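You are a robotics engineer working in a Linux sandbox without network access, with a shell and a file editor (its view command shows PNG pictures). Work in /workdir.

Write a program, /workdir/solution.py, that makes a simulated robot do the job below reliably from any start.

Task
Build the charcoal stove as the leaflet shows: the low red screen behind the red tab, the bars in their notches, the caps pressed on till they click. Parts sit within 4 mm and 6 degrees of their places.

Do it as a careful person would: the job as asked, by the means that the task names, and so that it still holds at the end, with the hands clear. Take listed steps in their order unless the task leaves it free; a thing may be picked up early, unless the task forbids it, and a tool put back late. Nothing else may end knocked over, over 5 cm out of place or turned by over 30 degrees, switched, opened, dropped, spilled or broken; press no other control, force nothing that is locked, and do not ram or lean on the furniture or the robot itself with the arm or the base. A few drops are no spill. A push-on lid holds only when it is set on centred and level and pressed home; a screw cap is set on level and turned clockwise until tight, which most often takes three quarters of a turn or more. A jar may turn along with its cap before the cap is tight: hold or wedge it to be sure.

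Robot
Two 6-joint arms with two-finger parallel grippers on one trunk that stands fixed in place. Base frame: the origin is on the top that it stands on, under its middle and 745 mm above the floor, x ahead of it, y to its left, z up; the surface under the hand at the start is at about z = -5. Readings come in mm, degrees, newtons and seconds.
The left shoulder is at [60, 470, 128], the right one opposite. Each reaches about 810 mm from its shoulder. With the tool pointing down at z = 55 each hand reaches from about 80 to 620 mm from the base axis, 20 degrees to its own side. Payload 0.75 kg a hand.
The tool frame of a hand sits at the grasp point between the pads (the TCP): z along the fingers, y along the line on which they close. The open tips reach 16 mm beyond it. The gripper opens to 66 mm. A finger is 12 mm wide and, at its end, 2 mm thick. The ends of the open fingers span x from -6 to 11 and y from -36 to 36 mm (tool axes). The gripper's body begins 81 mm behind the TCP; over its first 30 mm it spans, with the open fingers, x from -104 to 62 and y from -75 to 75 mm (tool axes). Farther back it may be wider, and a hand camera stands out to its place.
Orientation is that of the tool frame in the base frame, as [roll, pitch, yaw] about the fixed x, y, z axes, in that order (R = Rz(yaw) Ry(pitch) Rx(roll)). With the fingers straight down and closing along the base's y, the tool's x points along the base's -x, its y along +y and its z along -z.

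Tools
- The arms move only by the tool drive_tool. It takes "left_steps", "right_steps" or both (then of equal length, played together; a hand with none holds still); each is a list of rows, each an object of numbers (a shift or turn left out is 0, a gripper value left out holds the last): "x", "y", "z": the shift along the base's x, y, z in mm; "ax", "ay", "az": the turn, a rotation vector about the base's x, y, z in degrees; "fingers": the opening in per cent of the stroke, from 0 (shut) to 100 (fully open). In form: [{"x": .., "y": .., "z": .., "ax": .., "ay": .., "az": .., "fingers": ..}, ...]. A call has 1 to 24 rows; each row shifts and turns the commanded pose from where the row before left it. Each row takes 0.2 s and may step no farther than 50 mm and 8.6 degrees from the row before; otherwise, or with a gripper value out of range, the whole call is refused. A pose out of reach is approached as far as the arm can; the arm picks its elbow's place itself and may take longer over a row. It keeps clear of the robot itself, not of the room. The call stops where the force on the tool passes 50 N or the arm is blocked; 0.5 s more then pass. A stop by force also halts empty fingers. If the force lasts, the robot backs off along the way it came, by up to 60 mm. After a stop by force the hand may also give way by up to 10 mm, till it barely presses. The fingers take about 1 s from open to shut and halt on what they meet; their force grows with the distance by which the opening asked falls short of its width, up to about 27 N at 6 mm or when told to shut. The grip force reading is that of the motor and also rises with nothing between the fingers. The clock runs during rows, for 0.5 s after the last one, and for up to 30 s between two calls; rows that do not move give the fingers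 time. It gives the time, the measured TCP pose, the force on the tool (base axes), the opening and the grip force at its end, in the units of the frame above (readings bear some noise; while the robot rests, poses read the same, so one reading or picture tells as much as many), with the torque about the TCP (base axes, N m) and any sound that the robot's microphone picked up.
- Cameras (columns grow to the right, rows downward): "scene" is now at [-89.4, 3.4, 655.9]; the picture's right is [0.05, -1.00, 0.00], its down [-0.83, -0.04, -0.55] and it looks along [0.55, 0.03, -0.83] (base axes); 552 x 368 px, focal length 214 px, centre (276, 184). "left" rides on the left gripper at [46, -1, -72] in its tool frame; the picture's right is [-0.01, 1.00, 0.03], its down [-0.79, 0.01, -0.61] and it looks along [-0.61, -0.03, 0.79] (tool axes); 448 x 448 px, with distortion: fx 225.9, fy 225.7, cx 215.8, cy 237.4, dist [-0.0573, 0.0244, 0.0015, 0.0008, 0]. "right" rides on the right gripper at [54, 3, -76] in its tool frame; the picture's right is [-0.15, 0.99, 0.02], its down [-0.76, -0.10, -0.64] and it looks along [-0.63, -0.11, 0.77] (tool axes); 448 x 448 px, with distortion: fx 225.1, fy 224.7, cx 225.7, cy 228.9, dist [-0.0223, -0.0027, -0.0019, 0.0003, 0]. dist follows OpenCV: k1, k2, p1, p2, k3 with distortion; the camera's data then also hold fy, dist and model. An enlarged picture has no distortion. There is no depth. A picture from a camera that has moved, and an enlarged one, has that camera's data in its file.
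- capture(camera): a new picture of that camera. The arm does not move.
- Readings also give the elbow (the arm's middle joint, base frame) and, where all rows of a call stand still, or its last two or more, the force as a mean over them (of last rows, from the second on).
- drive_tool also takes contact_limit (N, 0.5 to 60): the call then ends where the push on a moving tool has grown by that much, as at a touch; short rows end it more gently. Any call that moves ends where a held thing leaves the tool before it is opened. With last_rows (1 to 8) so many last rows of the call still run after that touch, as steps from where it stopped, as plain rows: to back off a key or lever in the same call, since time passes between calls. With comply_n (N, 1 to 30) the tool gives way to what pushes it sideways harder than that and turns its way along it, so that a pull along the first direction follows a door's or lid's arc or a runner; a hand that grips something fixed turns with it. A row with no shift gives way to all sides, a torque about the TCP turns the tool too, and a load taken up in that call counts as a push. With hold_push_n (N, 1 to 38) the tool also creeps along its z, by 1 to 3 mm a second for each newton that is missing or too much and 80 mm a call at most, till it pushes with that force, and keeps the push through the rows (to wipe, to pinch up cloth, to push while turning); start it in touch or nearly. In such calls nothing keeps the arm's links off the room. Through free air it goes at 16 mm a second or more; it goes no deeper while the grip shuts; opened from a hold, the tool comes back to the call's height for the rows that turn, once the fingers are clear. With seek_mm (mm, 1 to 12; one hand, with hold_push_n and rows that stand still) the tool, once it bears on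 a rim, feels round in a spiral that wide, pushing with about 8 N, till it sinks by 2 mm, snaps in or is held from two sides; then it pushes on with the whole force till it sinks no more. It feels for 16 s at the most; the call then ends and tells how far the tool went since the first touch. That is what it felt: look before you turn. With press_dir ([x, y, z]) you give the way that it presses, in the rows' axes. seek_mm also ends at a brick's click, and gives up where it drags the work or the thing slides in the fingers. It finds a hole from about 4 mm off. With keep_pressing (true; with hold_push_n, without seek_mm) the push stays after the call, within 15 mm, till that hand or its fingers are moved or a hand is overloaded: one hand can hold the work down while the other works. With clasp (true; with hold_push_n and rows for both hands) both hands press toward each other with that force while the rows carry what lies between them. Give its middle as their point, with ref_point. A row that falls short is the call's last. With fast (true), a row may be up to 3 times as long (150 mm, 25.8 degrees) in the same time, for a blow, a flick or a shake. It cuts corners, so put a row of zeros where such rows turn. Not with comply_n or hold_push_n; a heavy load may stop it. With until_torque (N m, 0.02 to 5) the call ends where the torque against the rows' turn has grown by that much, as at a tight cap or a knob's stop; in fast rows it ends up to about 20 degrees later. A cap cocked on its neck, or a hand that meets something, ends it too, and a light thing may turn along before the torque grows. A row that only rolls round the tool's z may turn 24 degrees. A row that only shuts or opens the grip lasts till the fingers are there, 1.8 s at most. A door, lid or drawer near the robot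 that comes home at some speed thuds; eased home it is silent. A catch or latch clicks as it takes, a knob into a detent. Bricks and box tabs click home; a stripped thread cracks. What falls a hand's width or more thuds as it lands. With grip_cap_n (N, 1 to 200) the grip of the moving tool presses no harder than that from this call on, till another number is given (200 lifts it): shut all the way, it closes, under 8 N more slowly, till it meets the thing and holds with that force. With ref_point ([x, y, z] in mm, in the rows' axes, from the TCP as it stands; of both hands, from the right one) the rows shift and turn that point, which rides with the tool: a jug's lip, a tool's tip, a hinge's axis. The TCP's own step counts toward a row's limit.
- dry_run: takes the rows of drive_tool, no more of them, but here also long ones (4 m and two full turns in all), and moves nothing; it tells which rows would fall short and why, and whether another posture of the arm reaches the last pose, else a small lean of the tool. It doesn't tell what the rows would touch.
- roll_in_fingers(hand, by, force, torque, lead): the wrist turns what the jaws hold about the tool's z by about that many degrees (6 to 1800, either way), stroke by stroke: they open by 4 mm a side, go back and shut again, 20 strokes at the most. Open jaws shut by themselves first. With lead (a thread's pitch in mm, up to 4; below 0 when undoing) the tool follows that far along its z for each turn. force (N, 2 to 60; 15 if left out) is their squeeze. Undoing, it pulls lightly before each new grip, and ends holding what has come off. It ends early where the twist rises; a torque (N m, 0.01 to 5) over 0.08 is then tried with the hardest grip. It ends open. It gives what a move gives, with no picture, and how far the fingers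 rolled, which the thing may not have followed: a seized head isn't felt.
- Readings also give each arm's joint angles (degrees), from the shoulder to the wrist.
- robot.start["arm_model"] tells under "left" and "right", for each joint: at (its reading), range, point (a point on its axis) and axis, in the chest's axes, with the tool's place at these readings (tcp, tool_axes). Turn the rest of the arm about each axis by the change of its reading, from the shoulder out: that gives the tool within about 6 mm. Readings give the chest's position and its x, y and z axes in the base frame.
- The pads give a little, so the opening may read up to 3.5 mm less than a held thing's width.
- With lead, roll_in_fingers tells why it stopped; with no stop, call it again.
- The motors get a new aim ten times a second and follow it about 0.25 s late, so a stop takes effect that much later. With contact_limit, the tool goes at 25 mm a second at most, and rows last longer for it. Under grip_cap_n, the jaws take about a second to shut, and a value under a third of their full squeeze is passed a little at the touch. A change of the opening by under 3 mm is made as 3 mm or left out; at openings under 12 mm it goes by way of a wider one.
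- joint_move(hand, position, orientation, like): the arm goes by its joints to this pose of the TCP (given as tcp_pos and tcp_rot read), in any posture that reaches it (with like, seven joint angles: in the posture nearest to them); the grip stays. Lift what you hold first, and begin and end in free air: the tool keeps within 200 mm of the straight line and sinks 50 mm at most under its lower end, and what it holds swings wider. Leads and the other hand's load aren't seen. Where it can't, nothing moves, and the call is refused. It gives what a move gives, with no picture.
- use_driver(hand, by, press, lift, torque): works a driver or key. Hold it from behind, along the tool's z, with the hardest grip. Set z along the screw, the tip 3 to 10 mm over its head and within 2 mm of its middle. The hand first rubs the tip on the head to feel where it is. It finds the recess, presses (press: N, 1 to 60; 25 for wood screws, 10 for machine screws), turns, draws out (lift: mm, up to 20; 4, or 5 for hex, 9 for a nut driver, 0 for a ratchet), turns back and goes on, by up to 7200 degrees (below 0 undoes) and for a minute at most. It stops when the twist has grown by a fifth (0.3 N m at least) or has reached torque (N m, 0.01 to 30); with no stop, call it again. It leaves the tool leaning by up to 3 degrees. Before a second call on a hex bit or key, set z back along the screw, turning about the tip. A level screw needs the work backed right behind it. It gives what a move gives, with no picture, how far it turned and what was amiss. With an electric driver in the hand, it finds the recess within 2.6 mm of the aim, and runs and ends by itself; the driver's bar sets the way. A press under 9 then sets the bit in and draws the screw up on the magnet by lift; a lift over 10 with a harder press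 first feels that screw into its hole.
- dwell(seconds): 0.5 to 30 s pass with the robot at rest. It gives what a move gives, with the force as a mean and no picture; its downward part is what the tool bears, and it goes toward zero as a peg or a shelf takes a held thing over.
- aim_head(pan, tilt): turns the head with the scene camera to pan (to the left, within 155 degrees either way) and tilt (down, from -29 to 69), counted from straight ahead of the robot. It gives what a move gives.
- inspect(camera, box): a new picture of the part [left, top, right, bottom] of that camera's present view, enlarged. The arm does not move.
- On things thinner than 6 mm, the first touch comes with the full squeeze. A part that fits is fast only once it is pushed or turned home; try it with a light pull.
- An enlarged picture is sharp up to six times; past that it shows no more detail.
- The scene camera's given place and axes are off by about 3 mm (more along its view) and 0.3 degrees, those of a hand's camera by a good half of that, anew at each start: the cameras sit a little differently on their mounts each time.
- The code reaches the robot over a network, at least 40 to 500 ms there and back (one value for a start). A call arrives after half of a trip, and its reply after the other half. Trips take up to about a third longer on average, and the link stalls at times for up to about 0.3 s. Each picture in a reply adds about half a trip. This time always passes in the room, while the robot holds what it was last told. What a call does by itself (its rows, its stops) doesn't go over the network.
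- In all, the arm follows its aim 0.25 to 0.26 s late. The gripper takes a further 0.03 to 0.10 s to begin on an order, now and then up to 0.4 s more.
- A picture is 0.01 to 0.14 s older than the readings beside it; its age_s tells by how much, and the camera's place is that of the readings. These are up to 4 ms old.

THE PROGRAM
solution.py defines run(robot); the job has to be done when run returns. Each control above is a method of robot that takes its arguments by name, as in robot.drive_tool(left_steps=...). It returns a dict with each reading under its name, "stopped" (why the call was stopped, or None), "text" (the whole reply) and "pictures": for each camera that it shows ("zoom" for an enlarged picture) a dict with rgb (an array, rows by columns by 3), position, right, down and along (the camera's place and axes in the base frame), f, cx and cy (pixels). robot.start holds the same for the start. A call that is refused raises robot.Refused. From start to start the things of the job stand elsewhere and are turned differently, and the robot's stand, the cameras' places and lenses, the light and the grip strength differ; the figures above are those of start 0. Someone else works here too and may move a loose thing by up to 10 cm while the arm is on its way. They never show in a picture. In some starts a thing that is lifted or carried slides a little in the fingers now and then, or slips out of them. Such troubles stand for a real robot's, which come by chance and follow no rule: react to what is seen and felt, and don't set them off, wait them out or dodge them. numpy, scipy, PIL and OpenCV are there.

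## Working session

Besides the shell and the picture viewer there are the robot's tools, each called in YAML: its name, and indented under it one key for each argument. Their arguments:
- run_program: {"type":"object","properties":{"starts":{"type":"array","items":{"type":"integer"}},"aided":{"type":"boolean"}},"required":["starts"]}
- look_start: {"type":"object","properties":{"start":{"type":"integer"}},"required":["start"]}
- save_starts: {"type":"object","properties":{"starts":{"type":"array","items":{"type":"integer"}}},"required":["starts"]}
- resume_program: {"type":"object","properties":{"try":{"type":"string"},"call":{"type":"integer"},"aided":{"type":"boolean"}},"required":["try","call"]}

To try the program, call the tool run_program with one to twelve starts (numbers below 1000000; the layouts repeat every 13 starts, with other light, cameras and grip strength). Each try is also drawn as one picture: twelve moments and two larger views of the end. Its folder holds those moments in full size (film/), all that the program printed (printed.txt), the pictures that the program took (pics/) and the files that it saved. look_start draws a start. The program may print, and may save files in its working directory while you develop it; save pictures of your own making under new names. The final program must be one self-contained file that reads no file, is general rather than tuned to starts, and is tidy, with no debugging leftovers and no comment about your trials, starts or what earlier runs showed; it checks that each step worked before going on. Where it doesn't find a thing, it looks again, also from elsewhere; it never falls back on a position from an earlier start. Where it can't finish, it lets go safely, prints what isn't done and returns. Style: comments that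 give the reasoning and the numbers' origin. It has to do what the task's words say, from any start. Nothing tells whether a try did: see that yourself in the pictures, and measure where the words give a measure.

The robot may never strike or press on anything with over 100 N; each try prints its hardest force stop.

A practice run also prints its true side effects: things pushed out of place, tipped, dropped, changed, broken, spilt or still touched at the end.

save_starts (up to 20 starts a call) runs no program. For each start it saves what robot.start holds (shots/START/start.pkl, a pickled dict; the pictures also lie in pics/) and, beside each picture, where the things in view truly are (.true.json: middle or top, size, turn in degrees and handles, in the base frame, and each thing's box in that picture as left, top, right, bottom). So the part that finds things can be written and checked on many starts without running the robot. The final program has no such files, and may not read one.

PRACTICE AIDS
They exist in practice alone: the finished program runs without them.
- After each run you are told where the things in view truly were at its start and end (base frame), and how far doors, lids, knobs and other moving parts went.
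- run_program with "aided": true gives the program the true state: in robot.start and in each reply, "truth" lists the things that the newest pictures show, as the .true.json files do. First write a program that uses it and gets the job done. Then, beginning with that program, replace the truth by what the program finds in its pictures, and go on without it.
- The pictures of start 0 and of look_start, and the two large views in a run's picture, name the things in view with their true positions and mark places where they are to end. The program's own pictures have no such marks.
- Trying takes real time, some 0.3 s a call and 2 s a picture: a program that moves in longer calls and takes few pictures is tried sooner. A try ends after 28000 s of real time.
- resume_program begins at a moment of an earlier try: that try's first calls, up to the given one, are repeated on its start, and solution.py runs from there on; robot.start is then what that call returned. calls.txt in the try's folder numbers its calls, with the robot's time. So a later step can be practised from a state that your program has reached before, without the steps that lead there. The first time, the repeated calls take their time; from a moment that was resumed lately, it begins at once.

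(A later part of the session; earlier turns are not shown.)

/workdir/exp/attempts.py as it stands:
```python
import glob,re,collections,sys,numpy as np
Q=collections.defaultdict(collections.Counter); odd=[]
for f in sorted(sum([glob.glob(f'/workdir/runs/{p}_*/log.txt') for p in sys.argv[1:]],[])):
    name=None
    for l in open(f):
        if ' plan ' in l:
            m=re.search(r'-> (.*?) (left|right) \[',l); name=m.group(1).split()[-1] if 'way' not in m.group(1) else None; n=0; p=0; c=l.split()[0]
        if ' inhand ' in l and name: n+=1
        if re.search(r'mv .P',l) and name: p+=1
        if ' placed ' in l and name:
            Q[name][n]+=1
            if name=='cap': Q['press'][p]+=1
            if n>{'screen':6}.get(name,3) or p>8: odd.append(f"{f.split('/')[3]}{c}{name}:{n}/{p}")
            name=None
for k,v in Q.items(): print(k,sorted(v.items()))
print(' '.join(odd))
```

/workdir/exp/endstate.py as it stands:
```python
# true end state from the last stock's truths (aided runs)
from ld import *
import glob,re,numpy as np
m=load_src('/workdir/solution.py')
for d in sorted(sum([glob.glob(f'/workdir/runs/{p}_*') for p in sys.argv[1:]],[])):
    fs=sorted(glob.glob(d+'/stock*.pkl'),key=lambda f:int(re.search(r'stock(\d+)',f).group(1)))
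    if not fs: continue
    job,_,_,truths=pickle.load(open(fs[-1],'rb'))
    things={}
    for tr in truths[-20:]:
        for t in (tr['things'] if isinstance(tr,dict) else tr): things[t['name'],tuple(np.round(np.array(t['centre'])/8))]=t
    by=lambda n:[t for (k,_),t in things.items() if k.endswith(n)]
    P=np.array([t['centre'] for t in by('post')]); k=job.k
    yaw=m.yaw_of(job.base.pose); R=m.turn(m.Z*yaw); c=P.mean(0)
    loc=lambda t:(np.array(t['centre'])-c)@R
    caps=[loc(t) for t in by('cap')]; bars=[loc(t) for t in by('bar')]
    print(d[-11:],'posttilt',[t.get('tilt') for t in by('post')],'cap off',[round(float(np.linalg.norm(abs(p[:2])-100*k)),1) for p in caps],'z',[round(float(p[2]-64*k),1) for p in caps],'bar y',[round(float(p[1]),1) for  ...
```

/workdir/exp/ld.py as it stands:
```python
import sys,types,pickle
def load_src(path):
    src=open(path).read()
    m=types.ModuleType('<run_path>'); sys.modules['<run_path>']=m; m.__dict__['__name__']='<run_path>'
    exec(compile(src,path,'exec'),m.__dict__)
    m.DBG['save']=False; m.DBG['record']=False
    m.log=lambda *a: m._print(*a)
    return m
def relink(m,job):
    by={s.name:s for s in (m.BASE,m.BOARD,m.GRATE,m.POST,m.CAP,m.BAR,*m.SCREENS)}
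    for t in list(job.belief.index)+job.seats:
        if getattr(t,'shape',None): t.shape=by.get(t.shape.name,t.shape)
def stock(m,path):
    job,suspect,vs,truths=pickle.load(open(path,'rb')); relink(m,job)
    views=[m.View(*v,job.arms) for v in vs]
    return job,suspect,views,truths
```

```bash
cd /workdir/exp; OMP_NUM_THREADS=1 python3 endstate.py 028; python3 attempts.py 028; cd ..; grep -h "thumb\|heard" runs/028_start6[2-4]/log.txt | cut -c1-150; grep "tall screen" runs/028_start62/log.txt | cut -c1-220
```

```text
028_start62 posttilt [0, 0, 0, 0] cap off [1.4, 1.4, 0.6] z [-1.2, -1.2, -1.2] bar y [-0.3, 1.5, 0.3]
028_start63 posttilt [0, 0, 0, 0] cap off [0.9, 0.9, 0.9] z [-1.1, -1.1, -1.1] bar y [0.7, 1.5, 0.3]
028_start64 posttilt [0, 0, 0, 0] cap off [0.6, 0.1, 0.5] z [-1.2, -1.2, -1.2] bar y [-0.6, -0.6, -1.7]
028_start65 posttilt [0, 0, 0, 0] cap off [0.3, 0.4, 0.6] z [-0.7, -0.7, -0.7] bar y [2.0, 0.7, 0.3]
028_start66 posttilt [0, 0, 0, 0] cap off [0.9, 0.4, 0.4] z [-0.9, -0.9, -0.9] bar y [-0.4, 1.0, -0.5]
028_start67 posttilt [0, 0, 0, 0] cap off [0.5, 1.0, 0.5] z [-0.6, -0.6, -0.6] bar y [-0.9, 0.0, -0.1]
028_start68 posttilt [0, 0, 0, 0] cap off [0.7, 0.4, 0.7] z [-0.5, -0.5, -0.5] bar y [0.2, -0.2, 1.0]
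028_start69 posttilt [0, 1, 0, 0] cap off [0.7, 1.3, 1.3] z [-1.1, -1.1, -1.1] bar y [-2.1, -0.5, -0.9]
grate [(2, 16)]
post [(2, 32)]
screen [(5, 31), (6, 1)]
bar [(2, 23), (3, 1)]
cap [(1, 1), (2, 30), (4, 1)]
press [(0, 10), (2, 5), (3, 17)]
028_start68[634]cap:4/3
[711] thumb left (0, 0) 0.0
[727] TEXT ['heard: snap']
[786] thumb left (-24, 0) 1.72
[799] TEXT ['heard: snap']
[851] thumb left (0, 0) 0.0
[860] TEXT ['heard: snap']
[894] thumb left (0, 0) 0.0
[914] TEXT ['heard: snap']
[626] thumb left (0, 0) 0.0
[643] TEXT ['heard: snap']
[674] thumb right (-24, 0) 3.26
[686] TEXT ['heard: snap']
[741] thumb left (0, 0) 0.0
[750] TEXT ['heard: snap']
[781] thumb right (0, 0) 0.04
[795] TEXT ['heard: snap']
[691] thumb left (-12, 0) 0.43
[701] TEXT ['heard: snap']
[734] thumb right (-36, 0) 4.3
[746] TEXT ['heard: snap']
[804] thumb left (0, 0) 0.0
[817] TEXT ['heard: snap']
[849] thumb left (-12, 0) 0.36
[864] TEXT ['heard: snap']
[84] stock tall screen [488.1 510.1 9.1] 1417 0.78 0.0 est-true [7.8 1.5 -1.5] yaw -0.2 tilt 2.9/3
[135] stock tall screen [488.1 510.1 9.2] 1368 0.75 0.0 est-true [7.8 1.5 -1.3] yaw -0.2 tilt 2.9/3
[343] plan back tall screen -> back tall screen left [488. 510. 9.] 16 [0. 0. 73.] 22 0.53
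[349] fit#85 tall screen left q=0.92 zz=0.5
[360] fit#87 tall screen scene+left+right q=0.85 zz=3.1
[360] fit#88 tall screen scene+left+right q=0.85 zz=3.1 FAIL
[360] fit#89 tall screen scene+left+right q=0.85 zz=3.2 FAIL
[365] fit#91 tall screen scene+left+right q=0.88 zz=2.3
[369] fit#93 tall screen scene+left+right q=0.88 zz=1.0
[373] fit#95 tall screen scene+left+right q=0.90 zz=0.6
[377] fit#97 tall screen scene+left+right q=0.93 zz=0.3
[383] fit#98 tall screen scene+left+right q=0.90 zz=1.1
[698] fit#187 base+post+tall screen+notched screen scene+left+right q=0.91 zz=13.5
[703] fit#189 base+post+tall screen+notched screen scene+left+right q=0.68 zz=13.5
[771] fit#198 base+post+tall screen+notched screen scene+left+right q=0.86 zz=13.3
[777] fit#200 base+post+tall screen+notched screen scene+left+right q=0.75 zz=4.0
[939] stock tall screen [467.4 176.3 35.9] 829 0.58 0.9 est-true [4.1 -1.4 -1.8] yaw 0.6 tilt 4.8/1
[939] PRINT Not done: back tall screen
```

View /workdir/runs/028_start62/film.png

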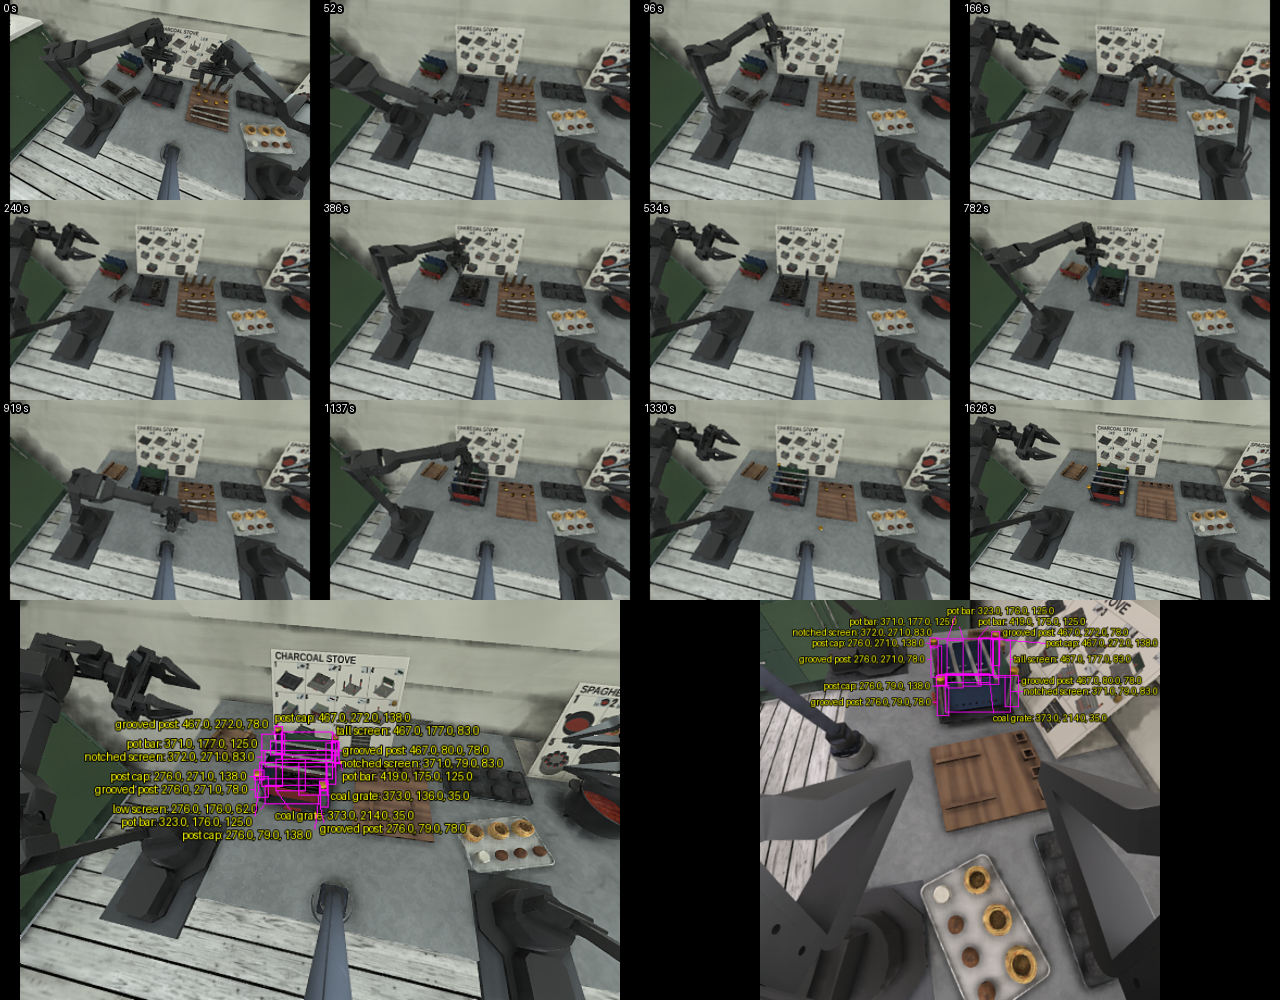

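```bash
cd /workdir && grep "^\[939\]" runs/028_start62/log.txt | cut -c1-200; grep -n "fit#\(18[0-9]\|19[0-9]\|20[0-9]\)" runs/028_start62/log.txt | cut -c1-150; ls runs/028_start62/dbg | tail -3; cat src/e_vision.py
```

```text
[939] time 1618.6 1604.12 151.18
[939] stock post [280.9 80.7 14.8] 1257 0.84 0.0 est-true [5.1 3.3 -2.1] yaw 0.4 tilt 1.5/0
[939] stock post [282.4 272.2 14.6] 1165 0.81 0.0 est-true [6.7 0.8 -2.2] yaw -0.7 tilt 0.5/0
[939] stock post [472.5 81.8 15.2] 668 0.49 0.85 est-true [5.4 1.1 -1.6] yaw 2.4 tilt 0.7/0
[939] stock post [472.7 271.7 15.5] 478 0.69 0.82 est-true [5.8 -0.5 -1.3] yaw -1.1 tilt 0.2/0
[939] stock cap [473.1 271.2 130.9] 234 0.77 0.0 est-true [6.1 -0.9 0.1] yaw -31.5 tilt 0.9/0
[939] stock cap [282.5 272.4 130.7] 454 0.86 0.0 est-true [6.5 1.3 -0.2] yaw -40.7 tilt 0.4/0
[939] stock cap [281.1 80.4 130.6] 433 0.9 0.0 est-true [5.1 1.5 -0.2] yaw -37.6 tilt 1.0/0
[939] stock cap [472.2 79.9 130.5] 400 0.87 0.0 est-true [5.3 -192.1 -0.3] yaw 29.0 tilt 0.5/0
[939] stock bar [377.6 177.3 117.6] 1743 0.87 0.0 est-true [6.6 0.3 -1.7] yaw -0.5 tilt 0.2/0
[939] stock bar [329.3 176.2 117.7] 1777 0.86 0.0 est-true [6.3 0.2 -1.6] yaw -0.6 tilt 0.2/0
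[939] stock bar [425. 175. 117.7] 1715 0.92 0.0 est-true [6. 0. -1.6] yaw -0.6 tilt 0.3/0
[939] stock low screen [281.1 174.6 37.8] 960 0.74 0.89 est-true [5.9 -1.3 -0.3] yaw -0.2 tilt 2.0/0
[939] stock notched screen [377.4 79.1 36.6] 1014 0.71 0.0 est-true [6.4 0.1 -1.] yaw -0.3 tilt 0.0/0
[939] stock notched screen [378.2 271.3 36.9] 1111 0.83 0.0 est-true [6.1 0.3 -0.7] yaw -0.2 tilt 0.0/0
[939] stock tall screen [467.4 176.3 35.9] 829 0.58 0.9 est-true [4.1 -1.4 -1.8] yaw 0.6 tilt 4.8/1
[939] stock grate [378.3 136.2 15.4] 2672 0.86 0.0 est-true [5.3 0.2 -1.4] yaw -0.2 tilt 0.1/0
[939] stock grate [378.7 214.8 15.4] 2601 0.83 0.0 est-true [5.7 0.7 -1.5] yaw -0.2 tilt 0.1/0
[939] PRINT Not done: back tall screen
597:[650] fit#180 bar scene+left+right q=0.96 zz=1.7
601:[656] fit#181 bar scene+left+right q=0.96 zz=0.7
606:[662] fit#182 cap right q=0.98 zz=2.5
613:[671] fit#183 cap scene+left+right q=0.95 zz=0.1
616:[675] fit#184 cap scene+left+right q=0.97 zz=1.1
620:[681] fit#185 cap scene+left+right q=0.99 zz=0.9
625:[688] fit#186 cap left q=1.00 zz=3.1
632:[698] fit#187 base+post+tall screen+notched screen scene+left+right q=0.91 zz=13.5
633:[698] fit#188 cap scene+left+right q=0.92 zz=0.8
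637:[703] fit#189 base+post+tall screen+notched screen scene+left+right q=0.68 zz=13.5
638:[703] fit#190 cap scene+left+right q=0.93 zz=1.0
644:[711] fit#191 cap scene+left+right q=0.96 zz=2.0
648:[715] fit#192 cap scene+left+right q=0.95 zz=11.4
666:[735] fit#193 cap right q=0.99 zz=2.4
673:[744] fit#194 cap scene+left+right q=0.99 zz=0.1
676:[748] fit#195 cap scene+left+right q=0.99 zz=0.7
680:[754] fit#196 cap scene+left+right q=0.99 zz=2.1
685:[760] fit#197 cap left q=0.99 zz=2.4
694:[771] fit#198 base+post+tall screen+notched screen scene+left+right q=0.86 zz=13.3
695:[771] fit#199 cap scene+left+right q=0.93 zz=0.9
700:[777] fit#200 base+post+tall screen+notched screen scene+left+right q=0.75 zz=4.0
701:[777] fit#201 cap scene+left+right q=0.91 zz=0.3
708:[786] fit#202 cap scene+left+right q=0.97 zz=1.8
712:[790] fit#203 cap scene+left+right q=0.96 zz=16.5
727:[807] fit#204 cap right q=0.99 zz=2.8
734:[816] fit#205 cap scene+left+right q=0.98 zz=0.6
738:[822] fit#206 cap scene+left+right q=0.99 zz=7.6
743:[828] fit#207 cap left q=0.99 zz=1.6
752:[840] fit#208 base+post+notched screen scene+left+right q=0.89 zz=6.9
753:[840] fit#209 cap scene+left+right q=0.99 zz=0.6
stock939_left.jpg
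stock939_right.jpg
stock939_scene.jpg
# ----------------------------------------------------------------------------
# Sight: the models' edges are matched with the pictures' edges
# ----------------------------------------------------------------------------
DIRECTIONS = 12  # edge directions that the coarse search tells apart
# The kit's colours: hue, its tolerance, and the least strength.
HUES = {"red": (4, 17, 0.33), "gold": (50, 14, 0.36), "brown": (30, 18, 0.16), "green": (125, 40, 0.06), "blue": (-148, 32, 0.1)}


def direction_of(normals):
    return np.round(np.arctan2(normals[..., 1], normals[..., 0]) / np.pi * DIRECTIONS).astype(int) % DIRECTIONS


def distances_from(masks):
    """For each mask, every pixel's distance from it, as bytes that count quarter pixels."""
    return np.array([np.uint8(4 * cv2.distanceTransform(np.uint8(~mask), cv2.DIST_L2, 3).clip(0, 63)) for mask in masks])


class View:
    """A picture without distortion. It is valid as long as its camera has not moved."""

    def __init__(self, rgb, f, centre, camera, arms):
        self.rgb, self.f, self.centre, self.camera = rgb, f, np.array(centre) - 0.5, camera
        self.size = np.array(rgb.shape[1::-1])
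        self.log = np.log(rgb.astype(np.float32) + 25)  # contrast counts alike in light and shade
        hidden, self.hulls = np.zeros(rgb.shape[:2], np.uint8), []
        for arm in arms:
            solids = arm.solids()
            for solid in solids[:4] if camera is arm.camera else solids:  # its own camera sees the fingers only
                self.hulls.append(ConvexHull(solid).equations)
                if apply(inv(camera.pose), solid)[:, 2].min() > 1:
                    cv2.fillConvexPoly(hidden, cv2.convexHull(self.pixels(solid).clip(-2e4, 2e4).astype(np.int32)), 1)
        self.free = cv2.dilate(hidden, np.ones((9, 9)), borderValue=1) == 0  # away from the arms and the picture's rim

    def pixels(self, points):
        c = apply(inv(self.camera.pose), points)
        return self.centre + self.f * c[..., :2] / np.maximum(c[..., 2:], 1)

    def on_level(self, pixels, z):
        """Where the rays through these pixels meet the level z."""
        C = self.camera.pose
        rays = np.c_[(pixels - self.centre) / self.f, np.ones(len(pixels))] @ C[:3, :3].T
        return C[:3, 3] + rays * (z - C[2, 3]) / np.minimum(rays[:, 2:], -1e-3)

    def at(self, image, pixels):
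        i = (pixels + 0.5).astype(int).clip(0, self.size - 1)
        return image[i[..., 1], i[..., 0]]

    def shows(self, pixels):
        return self.at(self.free, pixels)

    def sees(self, points):
        """Which points are in the picture and not behind an arm."""
        pixels = self.pixels(points)
        seen = ((pixels > 3) & (pixels < self.size - 4)).all(1)
        i = np.flatnonzero(seen & ~self.at(self.free, pixels))
        for faces in self.hulls if len(i) else ():
            seen[i] &= ~behind(faces, points[i], self.camera.pose[:3, 3], 1.5)
        return seen

    def distances(self):
        """For each direction, the distances from the edges that run across it."""
        a = b = 0
        for channel in cv2.split(cv2.GaussianBlur(self.log, (0, 0), 0.9)):
            gx, gy = cv2.Sobel(channel, -1, 1, 0) / 8, cv2.Sobel(channel, -1, 0, 1) / 8
            a, b = a + gx * gx - gy * gy, b + 2 * gx * gy
        a, b = (cv2.GaussianBlur(m / 3, (0, 0), 0.8) for m in (a, b))
        power, doubled = np.hypot(a, b), np.arctan2(b, a)
        rows, columns = np.indices(power.shape, np.float32, sparse=True)
        gx, gy = np.cos(doubled / 2), np.sin(doubled / 2)
        crest = power > max(6 * np.percentile(power, 40), 0.008 ** 2)  # well above the grain
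        for s in (-1, 1):
            crest &= power >= 0.95 * cv2.remap(power, columns + s * gx, rows + s * gy, cv2.INTER_LINEAR)
        return distances_from(crest & (np.cos(doubled - 2 * np.pi * k / DIRECTIONS) > 0.85) for k in range(DIRECTIONS))

    def edge_distance(self, pixels, normals):
        """Pixels from each place to the nearest edge that runs across its normal."""
        i = (pixels + 0.5).astype(int).clip(0, self.size - 1)
        return self.distances[direction_of(normals), i[..., 1], i[..., 0]] / np.float32(4)

    def masks(self):
        """For each of the kit's colours, where it shows."""
        tint = cv2.GaussianBlur(self.log, (0, 0), 1.2)
        light = tint.mean(2)
        tint -= light[..., None]
        # The table is grey and fills most of the middle: it gives white balance and exposure.
        middle = self.pixels(spots(range(0, 500, 10), range(-300, 500, 10), [0]))
        middle = middle[self.shows(middle)]
        tint -= np.median(self.at(tint, middle), 0)
        light -= np.percentile(self.at(light, middle), 70)
        r, g, b = np.moveaxis(tint, 2, 0)
        hue, strength = np.arctan2(3 ** 0.5 * (g - b), 2 * r - g - b) / DEG, np.sqrt(r * r + g * g + b * b)
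        masks = {name: (abs(wrap(hue - centre)) < width) & (strength > least) for name, (centre, width, least) in HUES.items()}
        return dict(masks, plain=strength < 0.17, dark=(strength < 0.2) & (light < -0.3),
                    light=(strength < 0.2) & (light > -0.4), any=self.free)

    def edges_across(self, pixels, normals, reach):
        """Along each normal: the offsets of the edges there, and their strengths from 0 to 1."""
        steps = np.arange(-reach - 1, reach + 1.1, 0.5)
        line = pixels[:, None] + steps[:, None] * normals[:, None]
        tangents = (normals[:, ::-1] * [1, -1])[:, None]
        profile = np.mean([cv2.remap(self.log, (line + a * tangents).astype(np.float32), None, cv2.INTER_CUBIC,
                                     borderMode=cv2.BORDER_REPLICATE) for a in (-2.1, -0.7, 0.7, 2.1)], axis=0)
        slope = np.sqrt(((profile[:, 2:] - profile[:, :-2]) ** 2).mean(2))
        left, middle, right = slope[:, :-2], slope[:, 1:-1], slope[:, 2:]
        # A crest beside a much stronger one is only the camera's sharpening.
        crest = (middle > left) & (middle >= right) & (middle > 0.4 * ndimage.maximum_filter1d(middle, 9, axis=1))
        offsets = steps[2:-2] + np.where(crest, 0.25 * (left - right) / np.minimum(left - 2 * middle + right, -1e-9), 0)
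        return offsets, np.where(crest, middle ** 3 / (middle ** 3 + 0.045 ** 3), 0)


class Trace:
    """The edge points of one thing that one view should show, and how they follow the unknowns."""

    def __init__(self, sight, view, thing, most=700):
        self.view, self.thing, self.sight = view, thing, sight
        shape, T, k = thing.shape, thing.pose, sight.k
        eye = view.camera.pose[:3, 3]
        i = shape.facing(apply(inv(T), eye) / k)
        i = i[view.sees(apply(T, shape.points[i] * k))]
        share = min(1.0, 1.5 * most / max(len(i), 1))
        i = i[:round(len(i) * share)]
        for other in sight.things + ([] if thing in sight.things else [thing]):
            to_other = inv(other.pose)
            points, local_eye = apply(to_other @ T, shape.points[i] * k) / k, apply(to_other, eye) / k
            hidden = blocked(other.shape.bounds[None], points, local_eye, 1.0)
            hidden[hidden] = blocked(other.shape.boxes, points[hidden], local_eye, -0.05 if other is thing else 0.2)
            i = i[~hidden]
        self.points = apply(T, shape.points[i] * k)
        self.pixels = view.pixels(self.points)
        step = view.pixels(self.points + shape.tangents[i] @ T[:3, :3].T) - self.pixels
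        self.normals = unit(step)[:, ::-1] * [1, -1]
        self.lengths = np.linalg.norm(step, axis=1) * EDGE_STEP / share  # pixels of edge that a point stands for
        self.zoom = view.f / np.linalg.norm(self.points - eye, axis=1)  # pixels per mm

    def rates(self, modes):
        """Pixel shifts per mode: points x 2 x modes."""
        index, C = self.sight.belief.index, self.view.camera.pose
        twist = (sum(lever.T @ modes[index[u]] for u, lever in self.thing.levers().items())
                 - sum(lever.T @ modes[index[u]] for u, lever in self.view.camera.levers().items()))
        c = apply(inv(C), self.points)
        A = (C[:3, :2].T - (c[:, :2] / c[:, 2:])[:, :, None] * C[:3, 2]) * (self.view.f / c[:, 2])[:, None, None]
        rates = np.concatenate([A, np.cross(self.points[:, None], A)], axis=2) @ twist
        growth = (self.points - self.thing.pose[:3, 3]) / self.sight.k
        return rates + (A @ growth[:, :, None]) * modes[index[self.sight.scale]]


class Sight:
    """Takes pictures and corrects the belief by them."""

    def __init__(self, robot, belief, arms):
        self.robot, self.belief, self.arms, self.things = robot, belief, arms, []
        self.scale = belief.reset(Unknown([1.0]), 0.05)
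        robot.aim_head(pan=12, tilt=58)  # from here it sees all that the arms can reach
        picture = robot.capture(camera="scene")["pictures"]["scene"]
        self.head = belief.reset(Thing(None, camera_pose(picture)), [3, 3, 6, 0.3, 0.3, 0.3])
        self.names = {self.head: "scene", **{arm.camera: arm.side for arm in arms}}
        self.random = np.random.default_rng(0)

    @property
    def k(self):
        return self.scale.value[0]

    def outline(self, thing):
        return apply(thing.pose, corners(thing.shape.bounds) * self.k)

    def raw_pixels(self, camera, points):
        """Where points lie in the camera's whole picture, and that picture's size."""
        lens = self.robot.start["pictures"][self.names[camera]]
        c = apply(inv(camera.pose), points)
        return [lens["cx"], lens["cy"]] + lens["f"] * c[:, :2] / np.maximum(c[:, 2:], 1), np.array(lens["rgb"].shape[1::-1])

    def enlarge(self, camera, low, high):
        picture = self.robot.inspect(camera=self.names[camera], box=[int(v) for v in (*low, *high)])["pictures"]["zoom"]
        return View(picture["rgb"], picture["f"], (picture["cx"], picture["cy"]), camera, self.arms)

    def look(self, camera, points, margin=8):
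        """An enlarged picture of these points; beyond six times it would show no more."""
        pixels, size = self.raw_pixels(camera, points)
        low, high = (pixels.min(0) - margin).clip(0, size), (pixels.max(0) + margin).clip(0, size)
        half = size / 2 * np.clip(((high - low) / size).max(), 1 / 6, 1)
        middle = ((low + high) / 2).clip(half, size - half)
        return self.enlarge(camera, middle - half, middle + half)

    def close_ups(self, *things):
        points = np.vstack([self.outline(thing) for thing in things])
        return [self.look(camera, points, 10) for camera in self.names]

    def traces(self, views, things, most=700):
        traces = [Trace(self, view, thing, most) for view in views for thing in things]
        return [t for t in traces if len(t.points) >= 5]

    def other_edges(self, view, things, backdrop=None):
        """The view's edges, without those of these things and of a backdrop."""
        marks = [(direction_of(t.normals), t.pixels) for t in self.traces([view], things, 9999)]
        marks += [(backdrop[0], view.pixels(backdrop[1]))] if backdrop else []
        edges = view.distances == 0
        for (directions, pixels), beside in itertools.product(marks, spots(range(-2, 3), range(-2, 3), [0])[:, :2]):
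            if norm(beside) <= 2:
                columns, rows = (pixels + beside + 0.5).astype(int).clip(0, view.size - 1).T
                edges[directions, rows, columns] = False
        return edges

    def backdrop(self, view, parts):
        """The edges that will stay when the parts are gone, as directions and rough places in the room."""
        directions, rows, columns = np.nonzero(self.other_edges(view, parts))
        return directions, view.on_level(np.c_[columns, rows], 20)

    def tally(self, views, things):
        """Lengths in pixels: of the things' edges that the views show in their places, and of all that they should."""
        hits = total = 0.0
        for t in self.traces(views, things):
            offsets, strengths = t.view.edges_across(t.pixels, t.normals, 4)
            near = abs(offsets) < np.clip(0.4 * t.zoom, 1.1, 2.5)[:, None]
            aligned = t.view.edge_distance(t.pixels, t.normals) < 3.5
            hits += t.lengths @ (((strengths * near).max(1) > 0.2) & aligned)
            total += t.lengths.sum()
        return hits, total

    def match(self, views, things):
        hits, total = self.tally(views, things)
        return hits / max(total, 60.0)  # a few pixels of edge prove nothing

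    def search(self, traces, modes):
        """The likeliest of many guesses drawn from the belief, refined by drawing round the best."""
        rates = [t.rates(modes) for t in traces]
        flat = np.concatenate(rates).reshape(-1, modes.shape[1])
        _, doubt, axes = np.linalg.svd(flat / np.sqrt(len(flat) / 2), full_matrices=False)
        axes, doubt = axes[doubt > 0.4], doubt[doubt > 0.4]  # in pixels
        if norm(doubt) < 1.5:
            return np.zeros(modes.shape[1])
        rates = [(r @ axes.T).astype(np.float32) for r in rates]
        total = sum(np.sqrt(t.lengths).sum() for t in traces)
        guesses = self.random.normal(size=(3000, len(doubt))) * self.random.uniform(0.2, 1.6, (3000, 1))
        for width in np.geomspace(max(norm(doubt) / 4, 1.6), 1.2, 3 + int(np.log2(norm(doubt)))):
            score = -0.003 * (guesses ** 2).sum(1)
            for t, r in zip(traces, rates):
                d = t.view.edge_distance(t.pixels.astype(np.float32) + np.tensordot(guesses.astype(np.float32), r, (1, 2)), t.normals)
                score += 1 / (1 + (d / width) ** 2) @ np.sqrt(t.lengths) / total
            best = guesses[np.argsort(-score)[:40]]
            scatter = self.random.normal(size=(1200, len(doubt))) * self.random.uniform(0.2, 1.2, (1200, 1))
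            guesses = np.vstack([best, np.repeat(best, 30, 0) + scatter * np.minimum(width / doubt, 0.6)])
        return best[0] @ axes

    def fit(self, views, things, least=0.45, only=None):
        """Correct the belief so that the things' edges meet the views'.

        Returns the share of edges that then match. Below least, or where it
        would take an unlikely change, the belief stays as it was and 0 is returned.
        """
        belief, saved = self.belief, self.belief.save()
        unknowns = {u: None for item in things + [v.camera for v in views] for u in item.levers()}
        modes = belief.modes(only or [self.scale, *unknowns])
        traces = self.traces(views, things, 60 + 200 // (len(views) * len(things)))
        if not traces:
            return 0.0
        z = self.search(traces, modes)
        belief.move(modes @ z)
        for reach, widths in ((6, (2.0, 1.4)), (4, (1.4, 1.0)), (3, (0.8, 0.7))):
            traces = self.traces(views, things)
            if not traces:
                belief.restore(saved)
                return 0.0
            J = np.concatenate([np.einsum("na,nam->nm", t.normals, t.rates(modes)) for t in traces])
            offsets, strengths = map(np.concatenate, zip(*[t.view.edges_across(t.pixels, t.normals, reach) for t in traces]))
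            # Errors run along an edge: 25 pixels of it count as one measurement,
            # good to half a pixel plus the 0.15 mm by which bevels shift it.
            trust = np.concatenate([np.minimum(t.lengths / 25, 1) / (0.25 + (0.15 * t.zoom) ** 2) for t in traces])
            step = np.zeros(len(z))
            for width in np.repeat(widths, 3):
                pull = strengths * np.exp(-0.5 * ((offsets - (J @ step)[:, None]) / width) ** 2)
                total = pull.sum(1) + 1e-9
                weighted = J.T * (trust * total / (total + 0.2))
                information = weighted @ J + np.eye(len(z))
                step = np.linalg.solve(information, weighted @ ((pull * offsets).sum(1) / total) - z)
            z = z + step
            belief.move(modes @ step)
        quality = self.match(views, things)
        if quality < least or z @ z > 60:
            debug_fit(self, views, things, quality, z, False)  #DBG
            belief.restore(saved)
            return 0.0
        belief.cov -= modes @ (np.eye(len(z)) - np.linalg.inv(information)) @ modes.T
        debug_fit(self, views, things, quality, z, True)  #DBG
        return quality

    def survey(self, camera, points):
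        """The camera's picture, enlarged piece by piece over these points to about a pixel per mm of table."""
        pixels, size = self.raw_pixels(camera, points)
        whole = self.enlarge(camera, (0, 0), size)
        zoom = camera.pose[2, 3] / whole.f
        canvas = cv2.warpAffine(whole.rgb, np.array([[zoom, 0, 0], [0, zoom, 0]]), tuple((size * zoom).astype(int)),
                                flags=cv2.INTER_CUBIC, borderMode=cv2.BORDER_REPLICATE)
        plain = canvas.astype(np.float32)
        low, high, tile = pixels.min(0).clip(0, size), pixels.max(0).clip(0, size), size / zoom
        low = np.minimum(low, size - tile)
        starts = [np.linspace(a, max(a, b - t), int((b - a) / (t - 3)) + 1) for a, b, t in zip(low, high, tile)]
        for start in itertools.product(*starts):
            piece = self.enlarge(camera, start, start + tile)
            s = zoom * whole.f / piece.f
            M = np.c_[s * np.eye(2), zoom * whole.centre - s * piece.centre]
            rgb = cv2.warpAffine(piece.rgb, M, canvas.shape[1::-1], flags=cv2.INTER_CUBIC, borderMode=cv2.BORDER_REPLICATE)
            inside = cv2.warpAffine(np.ones(piece.free.shape, np.uint8), M, canvas.shape[1::-1], flags=cv2.INTER_NEAREST) > 0
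            gain = np.median((plain[inside] + 1) / (rgb[inside] + 1.0), axis=0)  # each piece has its own exposure
            canvas[inside] = (rgb[inside] * gain).clip(0, 255)
        return View(canvas, zoom * whole.f, zoom * whole.centre + 0.5, camera, self.arms)
```

```bash
cd /workdir && cat src/d_arm.py src/g_motion.py | cut -c1-200 | head -320
```

```text
# ----------------------------------------------------------------------------
# The arms
# ----------------------------------------------------------------------------
DOWN = np.diag([-1.0, 1.0, -1.0])  # fingers straight down, closing along the base's y
STROKE = 66.0
TIP = 16.0  # the fingertips beyond the TCP
PAUSE = {"x": 0}  # a row in which the arm catches up


class Trouble(Exception):
    """A step did not work out."""


def wedge(a, b):
    """Corners of the solid between two cross sections (z, x from, x to, y from, y to)."""
    return np.array([[x, y, z] for z, *r in (a, b) for x in r[:2] for y in r[2:]], float)


# The hand in the tool frame, from the robot's data sheet and its pictures.
FINGER = [wedge((TIP, -6, 6, 0, 2), (-46, -24, 24, 1.5, 26)), wedge((-46, -25, 25, 1.5, 29), (-81, -20, 20, 3, 30))]
PALM = [wedge((z0, x0, x1, -y, y), (z1, x0, x1, -y, y)) for x0, x1, y, z0, z1 in (
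    (-36, 36, 75, -104, -81),  # the fingers' rail
    (-104, -55, 25, -140, -85),  # the bracket opposite the camera
    (-60, 25, 25, -150, -100),  # the motor
    (-25, 25, 32, -215, -150),  # the wrist
    (38, 70, 14, -95, -62))]  # the camera
FINGER_SKIN = np.vstack([skin(FINGER[0], 9), skin(FINGER[1], 15)])
PALM_SKIN = np.vstack([skin(solid, 17) for solid in PALM])


def both_fingers(points, opening):
    return [(points + Y * opening / 2) * [1, side, 1] for side in (-1, 1)]


def camera_pose(picture):
    u, _, v = np.linalg.svd(np.array([picture["right"], picture["down"], picture["along"]], float).T)
    return pose(picture["position"], u @ v)


class Lag:
    """How far each joint rests short of its command, learnt as the arm moves.

    It is the sum of a sag under weight, a constant, and friction against the
    way the joint last moved, of which a part grows with the weight.
    """

    SCATTER = np.array([0.1, 0.15, 0.23, 0.16, 0.22, 0.2])  # degrees, from call to call

    def __init__(self):
        # Per joint: sag per metre of lever, constant, friction per metre, plain friction; measured, in degrees.
        self.terms = np.array([[0, 0, 0, 0.12], [2.5, 0, 1.5, 0.08], [1.4, 0, 0.2, 0.28],
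                               [2.8, 0, 0, 0.1], [1.8, 0, 0, 0.13], [0, 0, 0, 0.13]])
        self.cov = np.zeros((6, 4, 4))
        self.loosen([0.35, 0.2, 0.25, 0.04])

    def loosen(self, sd):
        self.cov = self.cov + np.diag(np.square(sd))

    @staticmethod
    def factors(levers, heading):
        return np.c_[levers, np.ones(6), heading * abs(levers), heading * np.ones(6)]

    def expect(self, levers, heading):
        return (self.factors(levers, heading) * self.terms).sum(1)

    def learn(self, levers, heading, lag, which):
        f = self.factors(levers, heading)
        cf = np.einsum("jab,jb->ja", self.cov, f)
        sd = np.sqrt((f * cf).sum(1) + self.SCATTER ** 2)
        gain = cf * (which / sd ** 2)[:, None]
        self.terms = self.terms + gain * (lag - self.expect(levers, heading)).clip(-2 * sd, 2 * sd)[:, None]
        self.cov = self.cov - gain[:, :, None] * cf[:, None]


class Arm:
    """An arm whose true joint angles are its readings plus offsets found by sight."""

    # What the offsets leave unexplained, in mm and degrees; it changes over about 150 mm of travel.
    SLOP, SLOP_RANGE = np.array([0.3, 0.3, 0.3, 0.07, 0.07, 0.07]), 150.0
    GIVE = np.array([0.3, 0.16, 0.14, 0.5, 0.6, 0.0])  # degrees per N m, measured by pressing on the table

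    def __init__(self, robot, side, belief):
        self.robot, self.side, self.belief = robot, side, belief
        model = robot.start["arm_model"][side]
        _, shoulder, _, elbow, _, wrist, _ = np.array(model["point"])
        self.sign = np.sign(model["axis"][0][2])
        self.shoulder = shoulder + robot.start["chest position"]
        self.lengths = norm(elbow - shoulder), norm(wrist - elbow), norm(model["tcp"] - wrist)
        self.crook = angle(elbow - shoulder, Z) * np.sign((elbow - shoulder)[:2] @ (wrist - shoulder)[:2]) - model["at"][1]
        self.range = np.delete(np.array(model["range"]), 2, axis=0)  # the third entry is no joint
        self.range[4, 0] = 8  # the wrist stays bent one way, clear of its singular pose
        self.reading = robot.start
        self.q = self.read_joints()
        self.load, self.touching, self.clicked = None, False, False
        self.lag = Lag()
        self.guess_command()
        self.offsets = belief.reset(Unknown(np.zeros(6)), [0.7, 0.8, 1.0, 2.2, 2.2, 2.5])
        self.stand = belief.reset(Unknown(pose(self.shoulder)), [3, 3, 3, 0.45, 0.45, 0.1])
        self.slop = belief.reset(Unknown(pose()), self.SLOP)
        lens = robot.start["pictures"][side]
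        mount = inv(self.read_pose()) @ camera_pose(lens)
        self.camera = belief.reset(Thing(None, mount, self), [1.5, 1.5, 2.0, 0.25, 0.25, 0.25])
        # A resting hand waits high up at its side, out of the head's sight lines, and watches the table's middle.
        dip = 14 + np.arctan(lens["cy"] / lens["f"]) / DEG  # the picture's top passes over a screen held above the stove
        hand = np.sign(self.shoulder[1])
        lookout = pose((260, 410 * hand, 450), turn(Z * -78 * hand) @ turn(Y * (90 + dip)) @ turn(Z * -90))
        self.parked = self.joints(lookout @ inv(mount))

    def guess_command(self):
        """Rows count from the robot's commanded pose, which it never tells: it is about one sag above the tool."""
        self.aim, self.heading = self.q, np.zeros(6)  # the readings last aimed at, and from which side
        self.command, self.free_moves = self.command_for(self.aim, self.heading), 0

    def read_pose(self):
        rpy = self.reading[self.side + "_tcp_rot"]
        return pose(self.reading[self.side + "_tcp_pos"], Rotation.from_euler("xyz", rpy, degrees=True).as_matrix())

    def read_joints(self):
        """The pose is read more finely than the angles, but tells them badly while the elbow is nearly straight."""
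        angles, q = np.delete(self.reading[self.side + "_joint angles"], 2), self.joints(self.read_pose())
        return q if q is not None and abs(q - angles).max() < 0.8 else angles

    @property
    def opening(self):
        return self.reading[self.side + "_grip_width"]

    @property
    def pose(self):
        """The best guess of where the tool truly is."""
        return self.pose_at(self.q)

    @property
    def footing(self):
        """From where the arm is said to stand to where it stands."""
        return self.stand.value @ pose(-self.shoulder)

    def pose_at(self, q):
        return self.footing @ self.chain(q + self.offsets.value)[0] @ self.slop.value

    def levers(self, q=None):
        q = self.q if q is None else q
        _, points, axes = self.chain(q + self.offsets.value)
        return {self.offsets: np.c_[np.cross(apply(self.footing, points), axes), axes] * DEG,
                self.stand: twists(self.stand.value), self.slop: twists(self.pose_at(q))}

    def chain(self, q):
        """The tool's pose, and a point on each joint's axis with that axis."""
        upper, fore, hand = self.lengths
        swing = turn(Z * self.sign * q[0])
        elbow = self.shoulder + upper * (swing @ turn(Y * (q[1] + self.crook)))[:, 2]
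        forearm = swing @ turn(Y * (q[1] + q[2])) @ turn(Z * self.sign * q[3])
        wrist = elbow + fore * forearm[:, 2]
        R = forearm @ turn(Y * q[4]) @ turn(Z * self.sign * q[5])
        axes = [Z * self.sign, swing[:, 1], swing[:, 1], forearm[:, 2] * self.sign, forearm[:, 1], R[:, 2] * self.sign]
        return pose(wrist + hand * R[:, 2], R), np.array([self.shoulder] * 2 + [elbow] + [wrist] * 3), np.array(axes)

    def joints(self, T):
        """The elbow-up joint angles for a tool pose, None beyond the arm's length."""
        upper, fore, hand = self.lengths
        wrist = T[:3, 3] - hand * T[:3, 2] - self.shoulder
        d = norm(wrist)
        if not 60 < d < upper + fore - 0.5:
            return None
        swing = np.arctan2(wrist[1], wrist[0]) / DEG
        lean = np.arctan2(norm(wrist[:2]), wrist[2])
        lift = (lean - np.arccos((upper ** 2 + d * d - fore ** 2) / (2 * upper * d))) / DEG - self.crook
        slope = (lean + np.arccos((fore ** 2 + d * d - upper ** 2) / (2 * fore * d))) / DEG
        W = (turn(Z * swing) @ turn(Y * slope)).T @ T[:3, :3]
        roll, bend, spin = np.arctan2([W[1, 2], norm(W[:2, 2]), W[2, 1]], [W[0, 2], W[2, 2], -W[2, 0]]) / DEG
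        return np.array([self.sign * swing, lift, slope - lift, self.sign * roll, bend, self.sign * spin])

    def solve(self, T, spare=1.0):
        """The readings at which the tool truly has this pose, None without so many degrees to spare."""
        q = self.joints(inv(self.footing) @ T @ inv(self.slop.value))
        if q is None or q[2] < self.crook + 8 + 3 * spare:  # a nearly straight elbow moves in jerks
            return None
        q = q - self.offsets.value
        return q if ((q > self.range[:, 0] + spare) & (q < self.range[:, 1] - spare)).all() else None

    def solids(self):
        """Corners of convex solids that cover hand and arm, in the room."""
        shoulder, _, elbow, wrist, *_ = apply(self.footing, self.chain(self.q + self.offsets.value)[1])
        hand = [s for solid in FINGER for s in both_fingers(solid, self.opening)] + PALM
        cube = corners(box((-1, 1), (-1, 1), (-1, 1)))
        links = [(elbow, wrist, 28), (shoulder, elbow, 45), (shoulder - 100 * Z, shoulder, 50)]
        return [apply(self.pose, s) for s in hand] + [np.vstack([a + r * cube, b + r * cube]) for a, b, r in links]

    def drive(self, rows):
        """Send rows, 24 to a call. Any stop is trouble."""
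        before = self.q
        for i in range(0, len(rows), 24):
            self.reading = self.robot.drive_tool(**{self.side + "_steps": rows[i:i + 24]})
            for sound in re.findall(r"\b(snap|click|pop)", self.reading["text"].partition("heard:")[2]):
                self.clicked = sound != "pop"  # a cap pops as it is pulled loose again
            if self.reading["stopped"]:
                break
        self.q = self.read_joints()
        d = offset(self.chain(before)[0], self.read_pose())
        kept = np.exp(-(norm(d[:3]) + 3 * norm(d[3:])) / self.SLOP_RANGE)
        self.slop.value = between(pose(), self.slop.value, kept)
        self.belief.fade(self.slop, kept)
        self.belief.loosen(self.slop, self.SLOP * np.sqrt(1.1 - kept ** 2))
        if self.reading["stopped"]:
            self.guess_command()
            raise Trouble(self.reading["stopped"])

    def outreach(self, q):
        """How far out from the shoulder the hand's weight is."""
        T, points, _ = self.chain(q)
        return norm(((2 * points[3] + T[:3, 3]) / 3 - self.shoulder)[:2])

    def weight_levers(self, q):
        """The lever, in metres, with which the hand's weight bears on each joint; a load adds its share."""
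        T, points, axes = self.chain(q)
        weight = np.array([(2 * points[3] + T[:3, 3]) / 3] * 3 + [T[:3, 3]] * 3)
        heft = self.load.shape.heft if self.load else 0
        return (np.cross(weight - points + heft * (T[:3, 3] - points), Z) * axes).sum(1) / 1000

    def command_for(self, q, heading):
        return self.chain(q + self.lag.expect(self.weight_levers(q), heading))[0]

    def rows_to(self, T):
        d = np.r_[T[:3, 3] - self.command[:3, 3], rotvec(T[:3, :3] @ self.command[:3, :3].T)]
        n = int(max(norm(d[:3]) / 48, norm(d[3:]) / 8.4)) + 1  # a row's limits
        self.command = T
        return [dict(zip(("x", "y", "z", "ax", "ay", "az"), (d / n).tolist())) for _ in range(n)]

    def line(self, A, B, step):
        """Readings along the straight way from pose A to B, a row's step apart; None if out of reach."""
        d = offset(A, B)
        n = int(max(norm(d[:3]), 5 * norm(d[3:])) / step) + 1
        path = [self.solve(nudged(A, d * (i + 1) / n)) for i in range(n)]
        return None if any(q is None for q in path) else path

    def follow(self, path, touching=False):
        """Go through these readings. Touching, the arm may stay behind them and presses instead."""
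        T0 = self.pose  #DBG
        start, rows = self.q, []
        for goal in path:
            # A joint that need not move is commanded to the middle of its friction, where scatter does not stir it.
            moves = abs(goal - self.aim) > [0.02, 0.03, 0.05, 0.05, 0.05, 0.08]
            self.aim, self.heading = np.where(moves, goal, self.aim), np.where(moves, np.sign(goal - self.aim), self.heading)
            rows += self.rows_to(self.command_for(self.aim, self.heading))
        self.drive(rows + [PAUSE])
        levers = self.weight_levers(self.q)
        self.lag.loosen([0, 0.2 * np.sqrt(min(1, 0.03 + norm(self.q - start) / 60)), 0, 0])
        self.free_moves += not touching
        if not touching and self.free_moves <= 3:  # the first moves in free air correct the guessed command
            self.command = between(self.command, self.command_for(self.q, self.heading), 1 / self.free_moves)
        elif not touching and not self.touching:
            short = self.aim - self.q
            self.lag.learn(levers, self.heading, self.lag.expect(levers, self.heading) + short, self.heading != 0)
        debug_move(self, T0, path, touching)  #DBG
        self.touching = touching
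        if not touching:
            self.aim, self.heading = self.q, np.zeros(6)

    def straight(self, *poses, step=12.0, touching=False):
        """Go through these poses in straight lines."""
        path, last = [], self.pose_at(self.aim)
        for T in poses:
            piece = self.line(last, T, step)
            if piece is None:
                raise Trouble(f"the {self.side} hand cannot reach that far")
            path, last = path + piece, T
        self.follow(path, touching)

    def miss(self, T):
        """How far the tool is from T, in mm; a degree counts as 2 mm."""
        d = offset(self.pose, T)
        return max(norm(d[:3]), 2 * norm(d[3:]))

    def approach(self, T, run_up, within, tries=4):
        """Come to T. Friction makes small corrections erratic, so after a miss the tool takes a new run-up."""
        self.straight(T, step=7)
        for _ in range(tries - 1):
            if self.miss(T) > within:
                self.straight(shifted(T, run_up), T, step=7)

    def press(self, newtons):
        """Bear straight down on what the last move touched: each joint is bent by its share of the force."""
        T, points, axes = self.chain(self.aim)
        torques = (np.cross(points - T[:3, 3], Z * newtons) * axes).sum(1) / 1000
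        start, goal = self.command, self.command_for(self.aim + self.GIVE * torques, self.heading)
        self.drive([row for t in np.linspace(0.25, 1, 4) for row in self.rows_to(between(start, goal, t))] + [PAUSE])
        debug_move(self, self.pose, [self.aim], f"P{newtons}")  #DBG

    def fingers(self, opening):
        self.drive([{"fingers": float(np.clip(100 * opening / STROKE, 0, 100))}, PAUSE])


# ----------------------------------------------------------------------------
# Planning: clear ways and workable grasps
# ----------------------------------------------------------------------------
# The head's pole with its foot, and the arms' turrets with theirs.
ROBOT_BULK = np.array([box((-130, 25), (-25, 25), (0, 700)), box((-60, 58), (-58, 58), (0, 40))]
                      + [box((-150, 60 + r), (y - r, y + r), (0, z)) for y in (-470, 470) for r, z in ((65, 170), (95, 25))])
HAND_BULK = np.array([box((-25, 25), (-60, 60), (-81, TIP)), box((-104, 70), (-75, 75), (-240, -62))])
CLUTTER = 50.0  # the rack and the trays of food are not modelled; they are lower than this


class Room:
    """What one arm has to keep clear of."""

    def __init__(self, sight, table, arm, without=None):
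        self.arm, self.k, self.floor = arm, sight.k, table.pose[2, 3]
        self.solids = [(inv(t.pose), t.shape.bulk * sight.k) for t in sight.things if t not in (without, arm.load)]
        self.solids += [(inv(other.pose_at(other.parked)), HAND_BULK) for other in sight.arms if other is not arm]
        self.solids.append((pose(), ROBOT_BULK))

    def gap(self, points):
        gap = 40.0
        for to_local, boxes in self.solids:
            local, reach = apply(to_local, points), max(gap, 0)
            near = ((local > boxes[:, 0].min(0) - reach) & (local < boxes[:, 1].max(0) + reach)).all(1)
            if near.any():
                gap = min(gap, box_distance(boxes, local[near]).min())
        return gap

    def gaps(self, q, opening):
```

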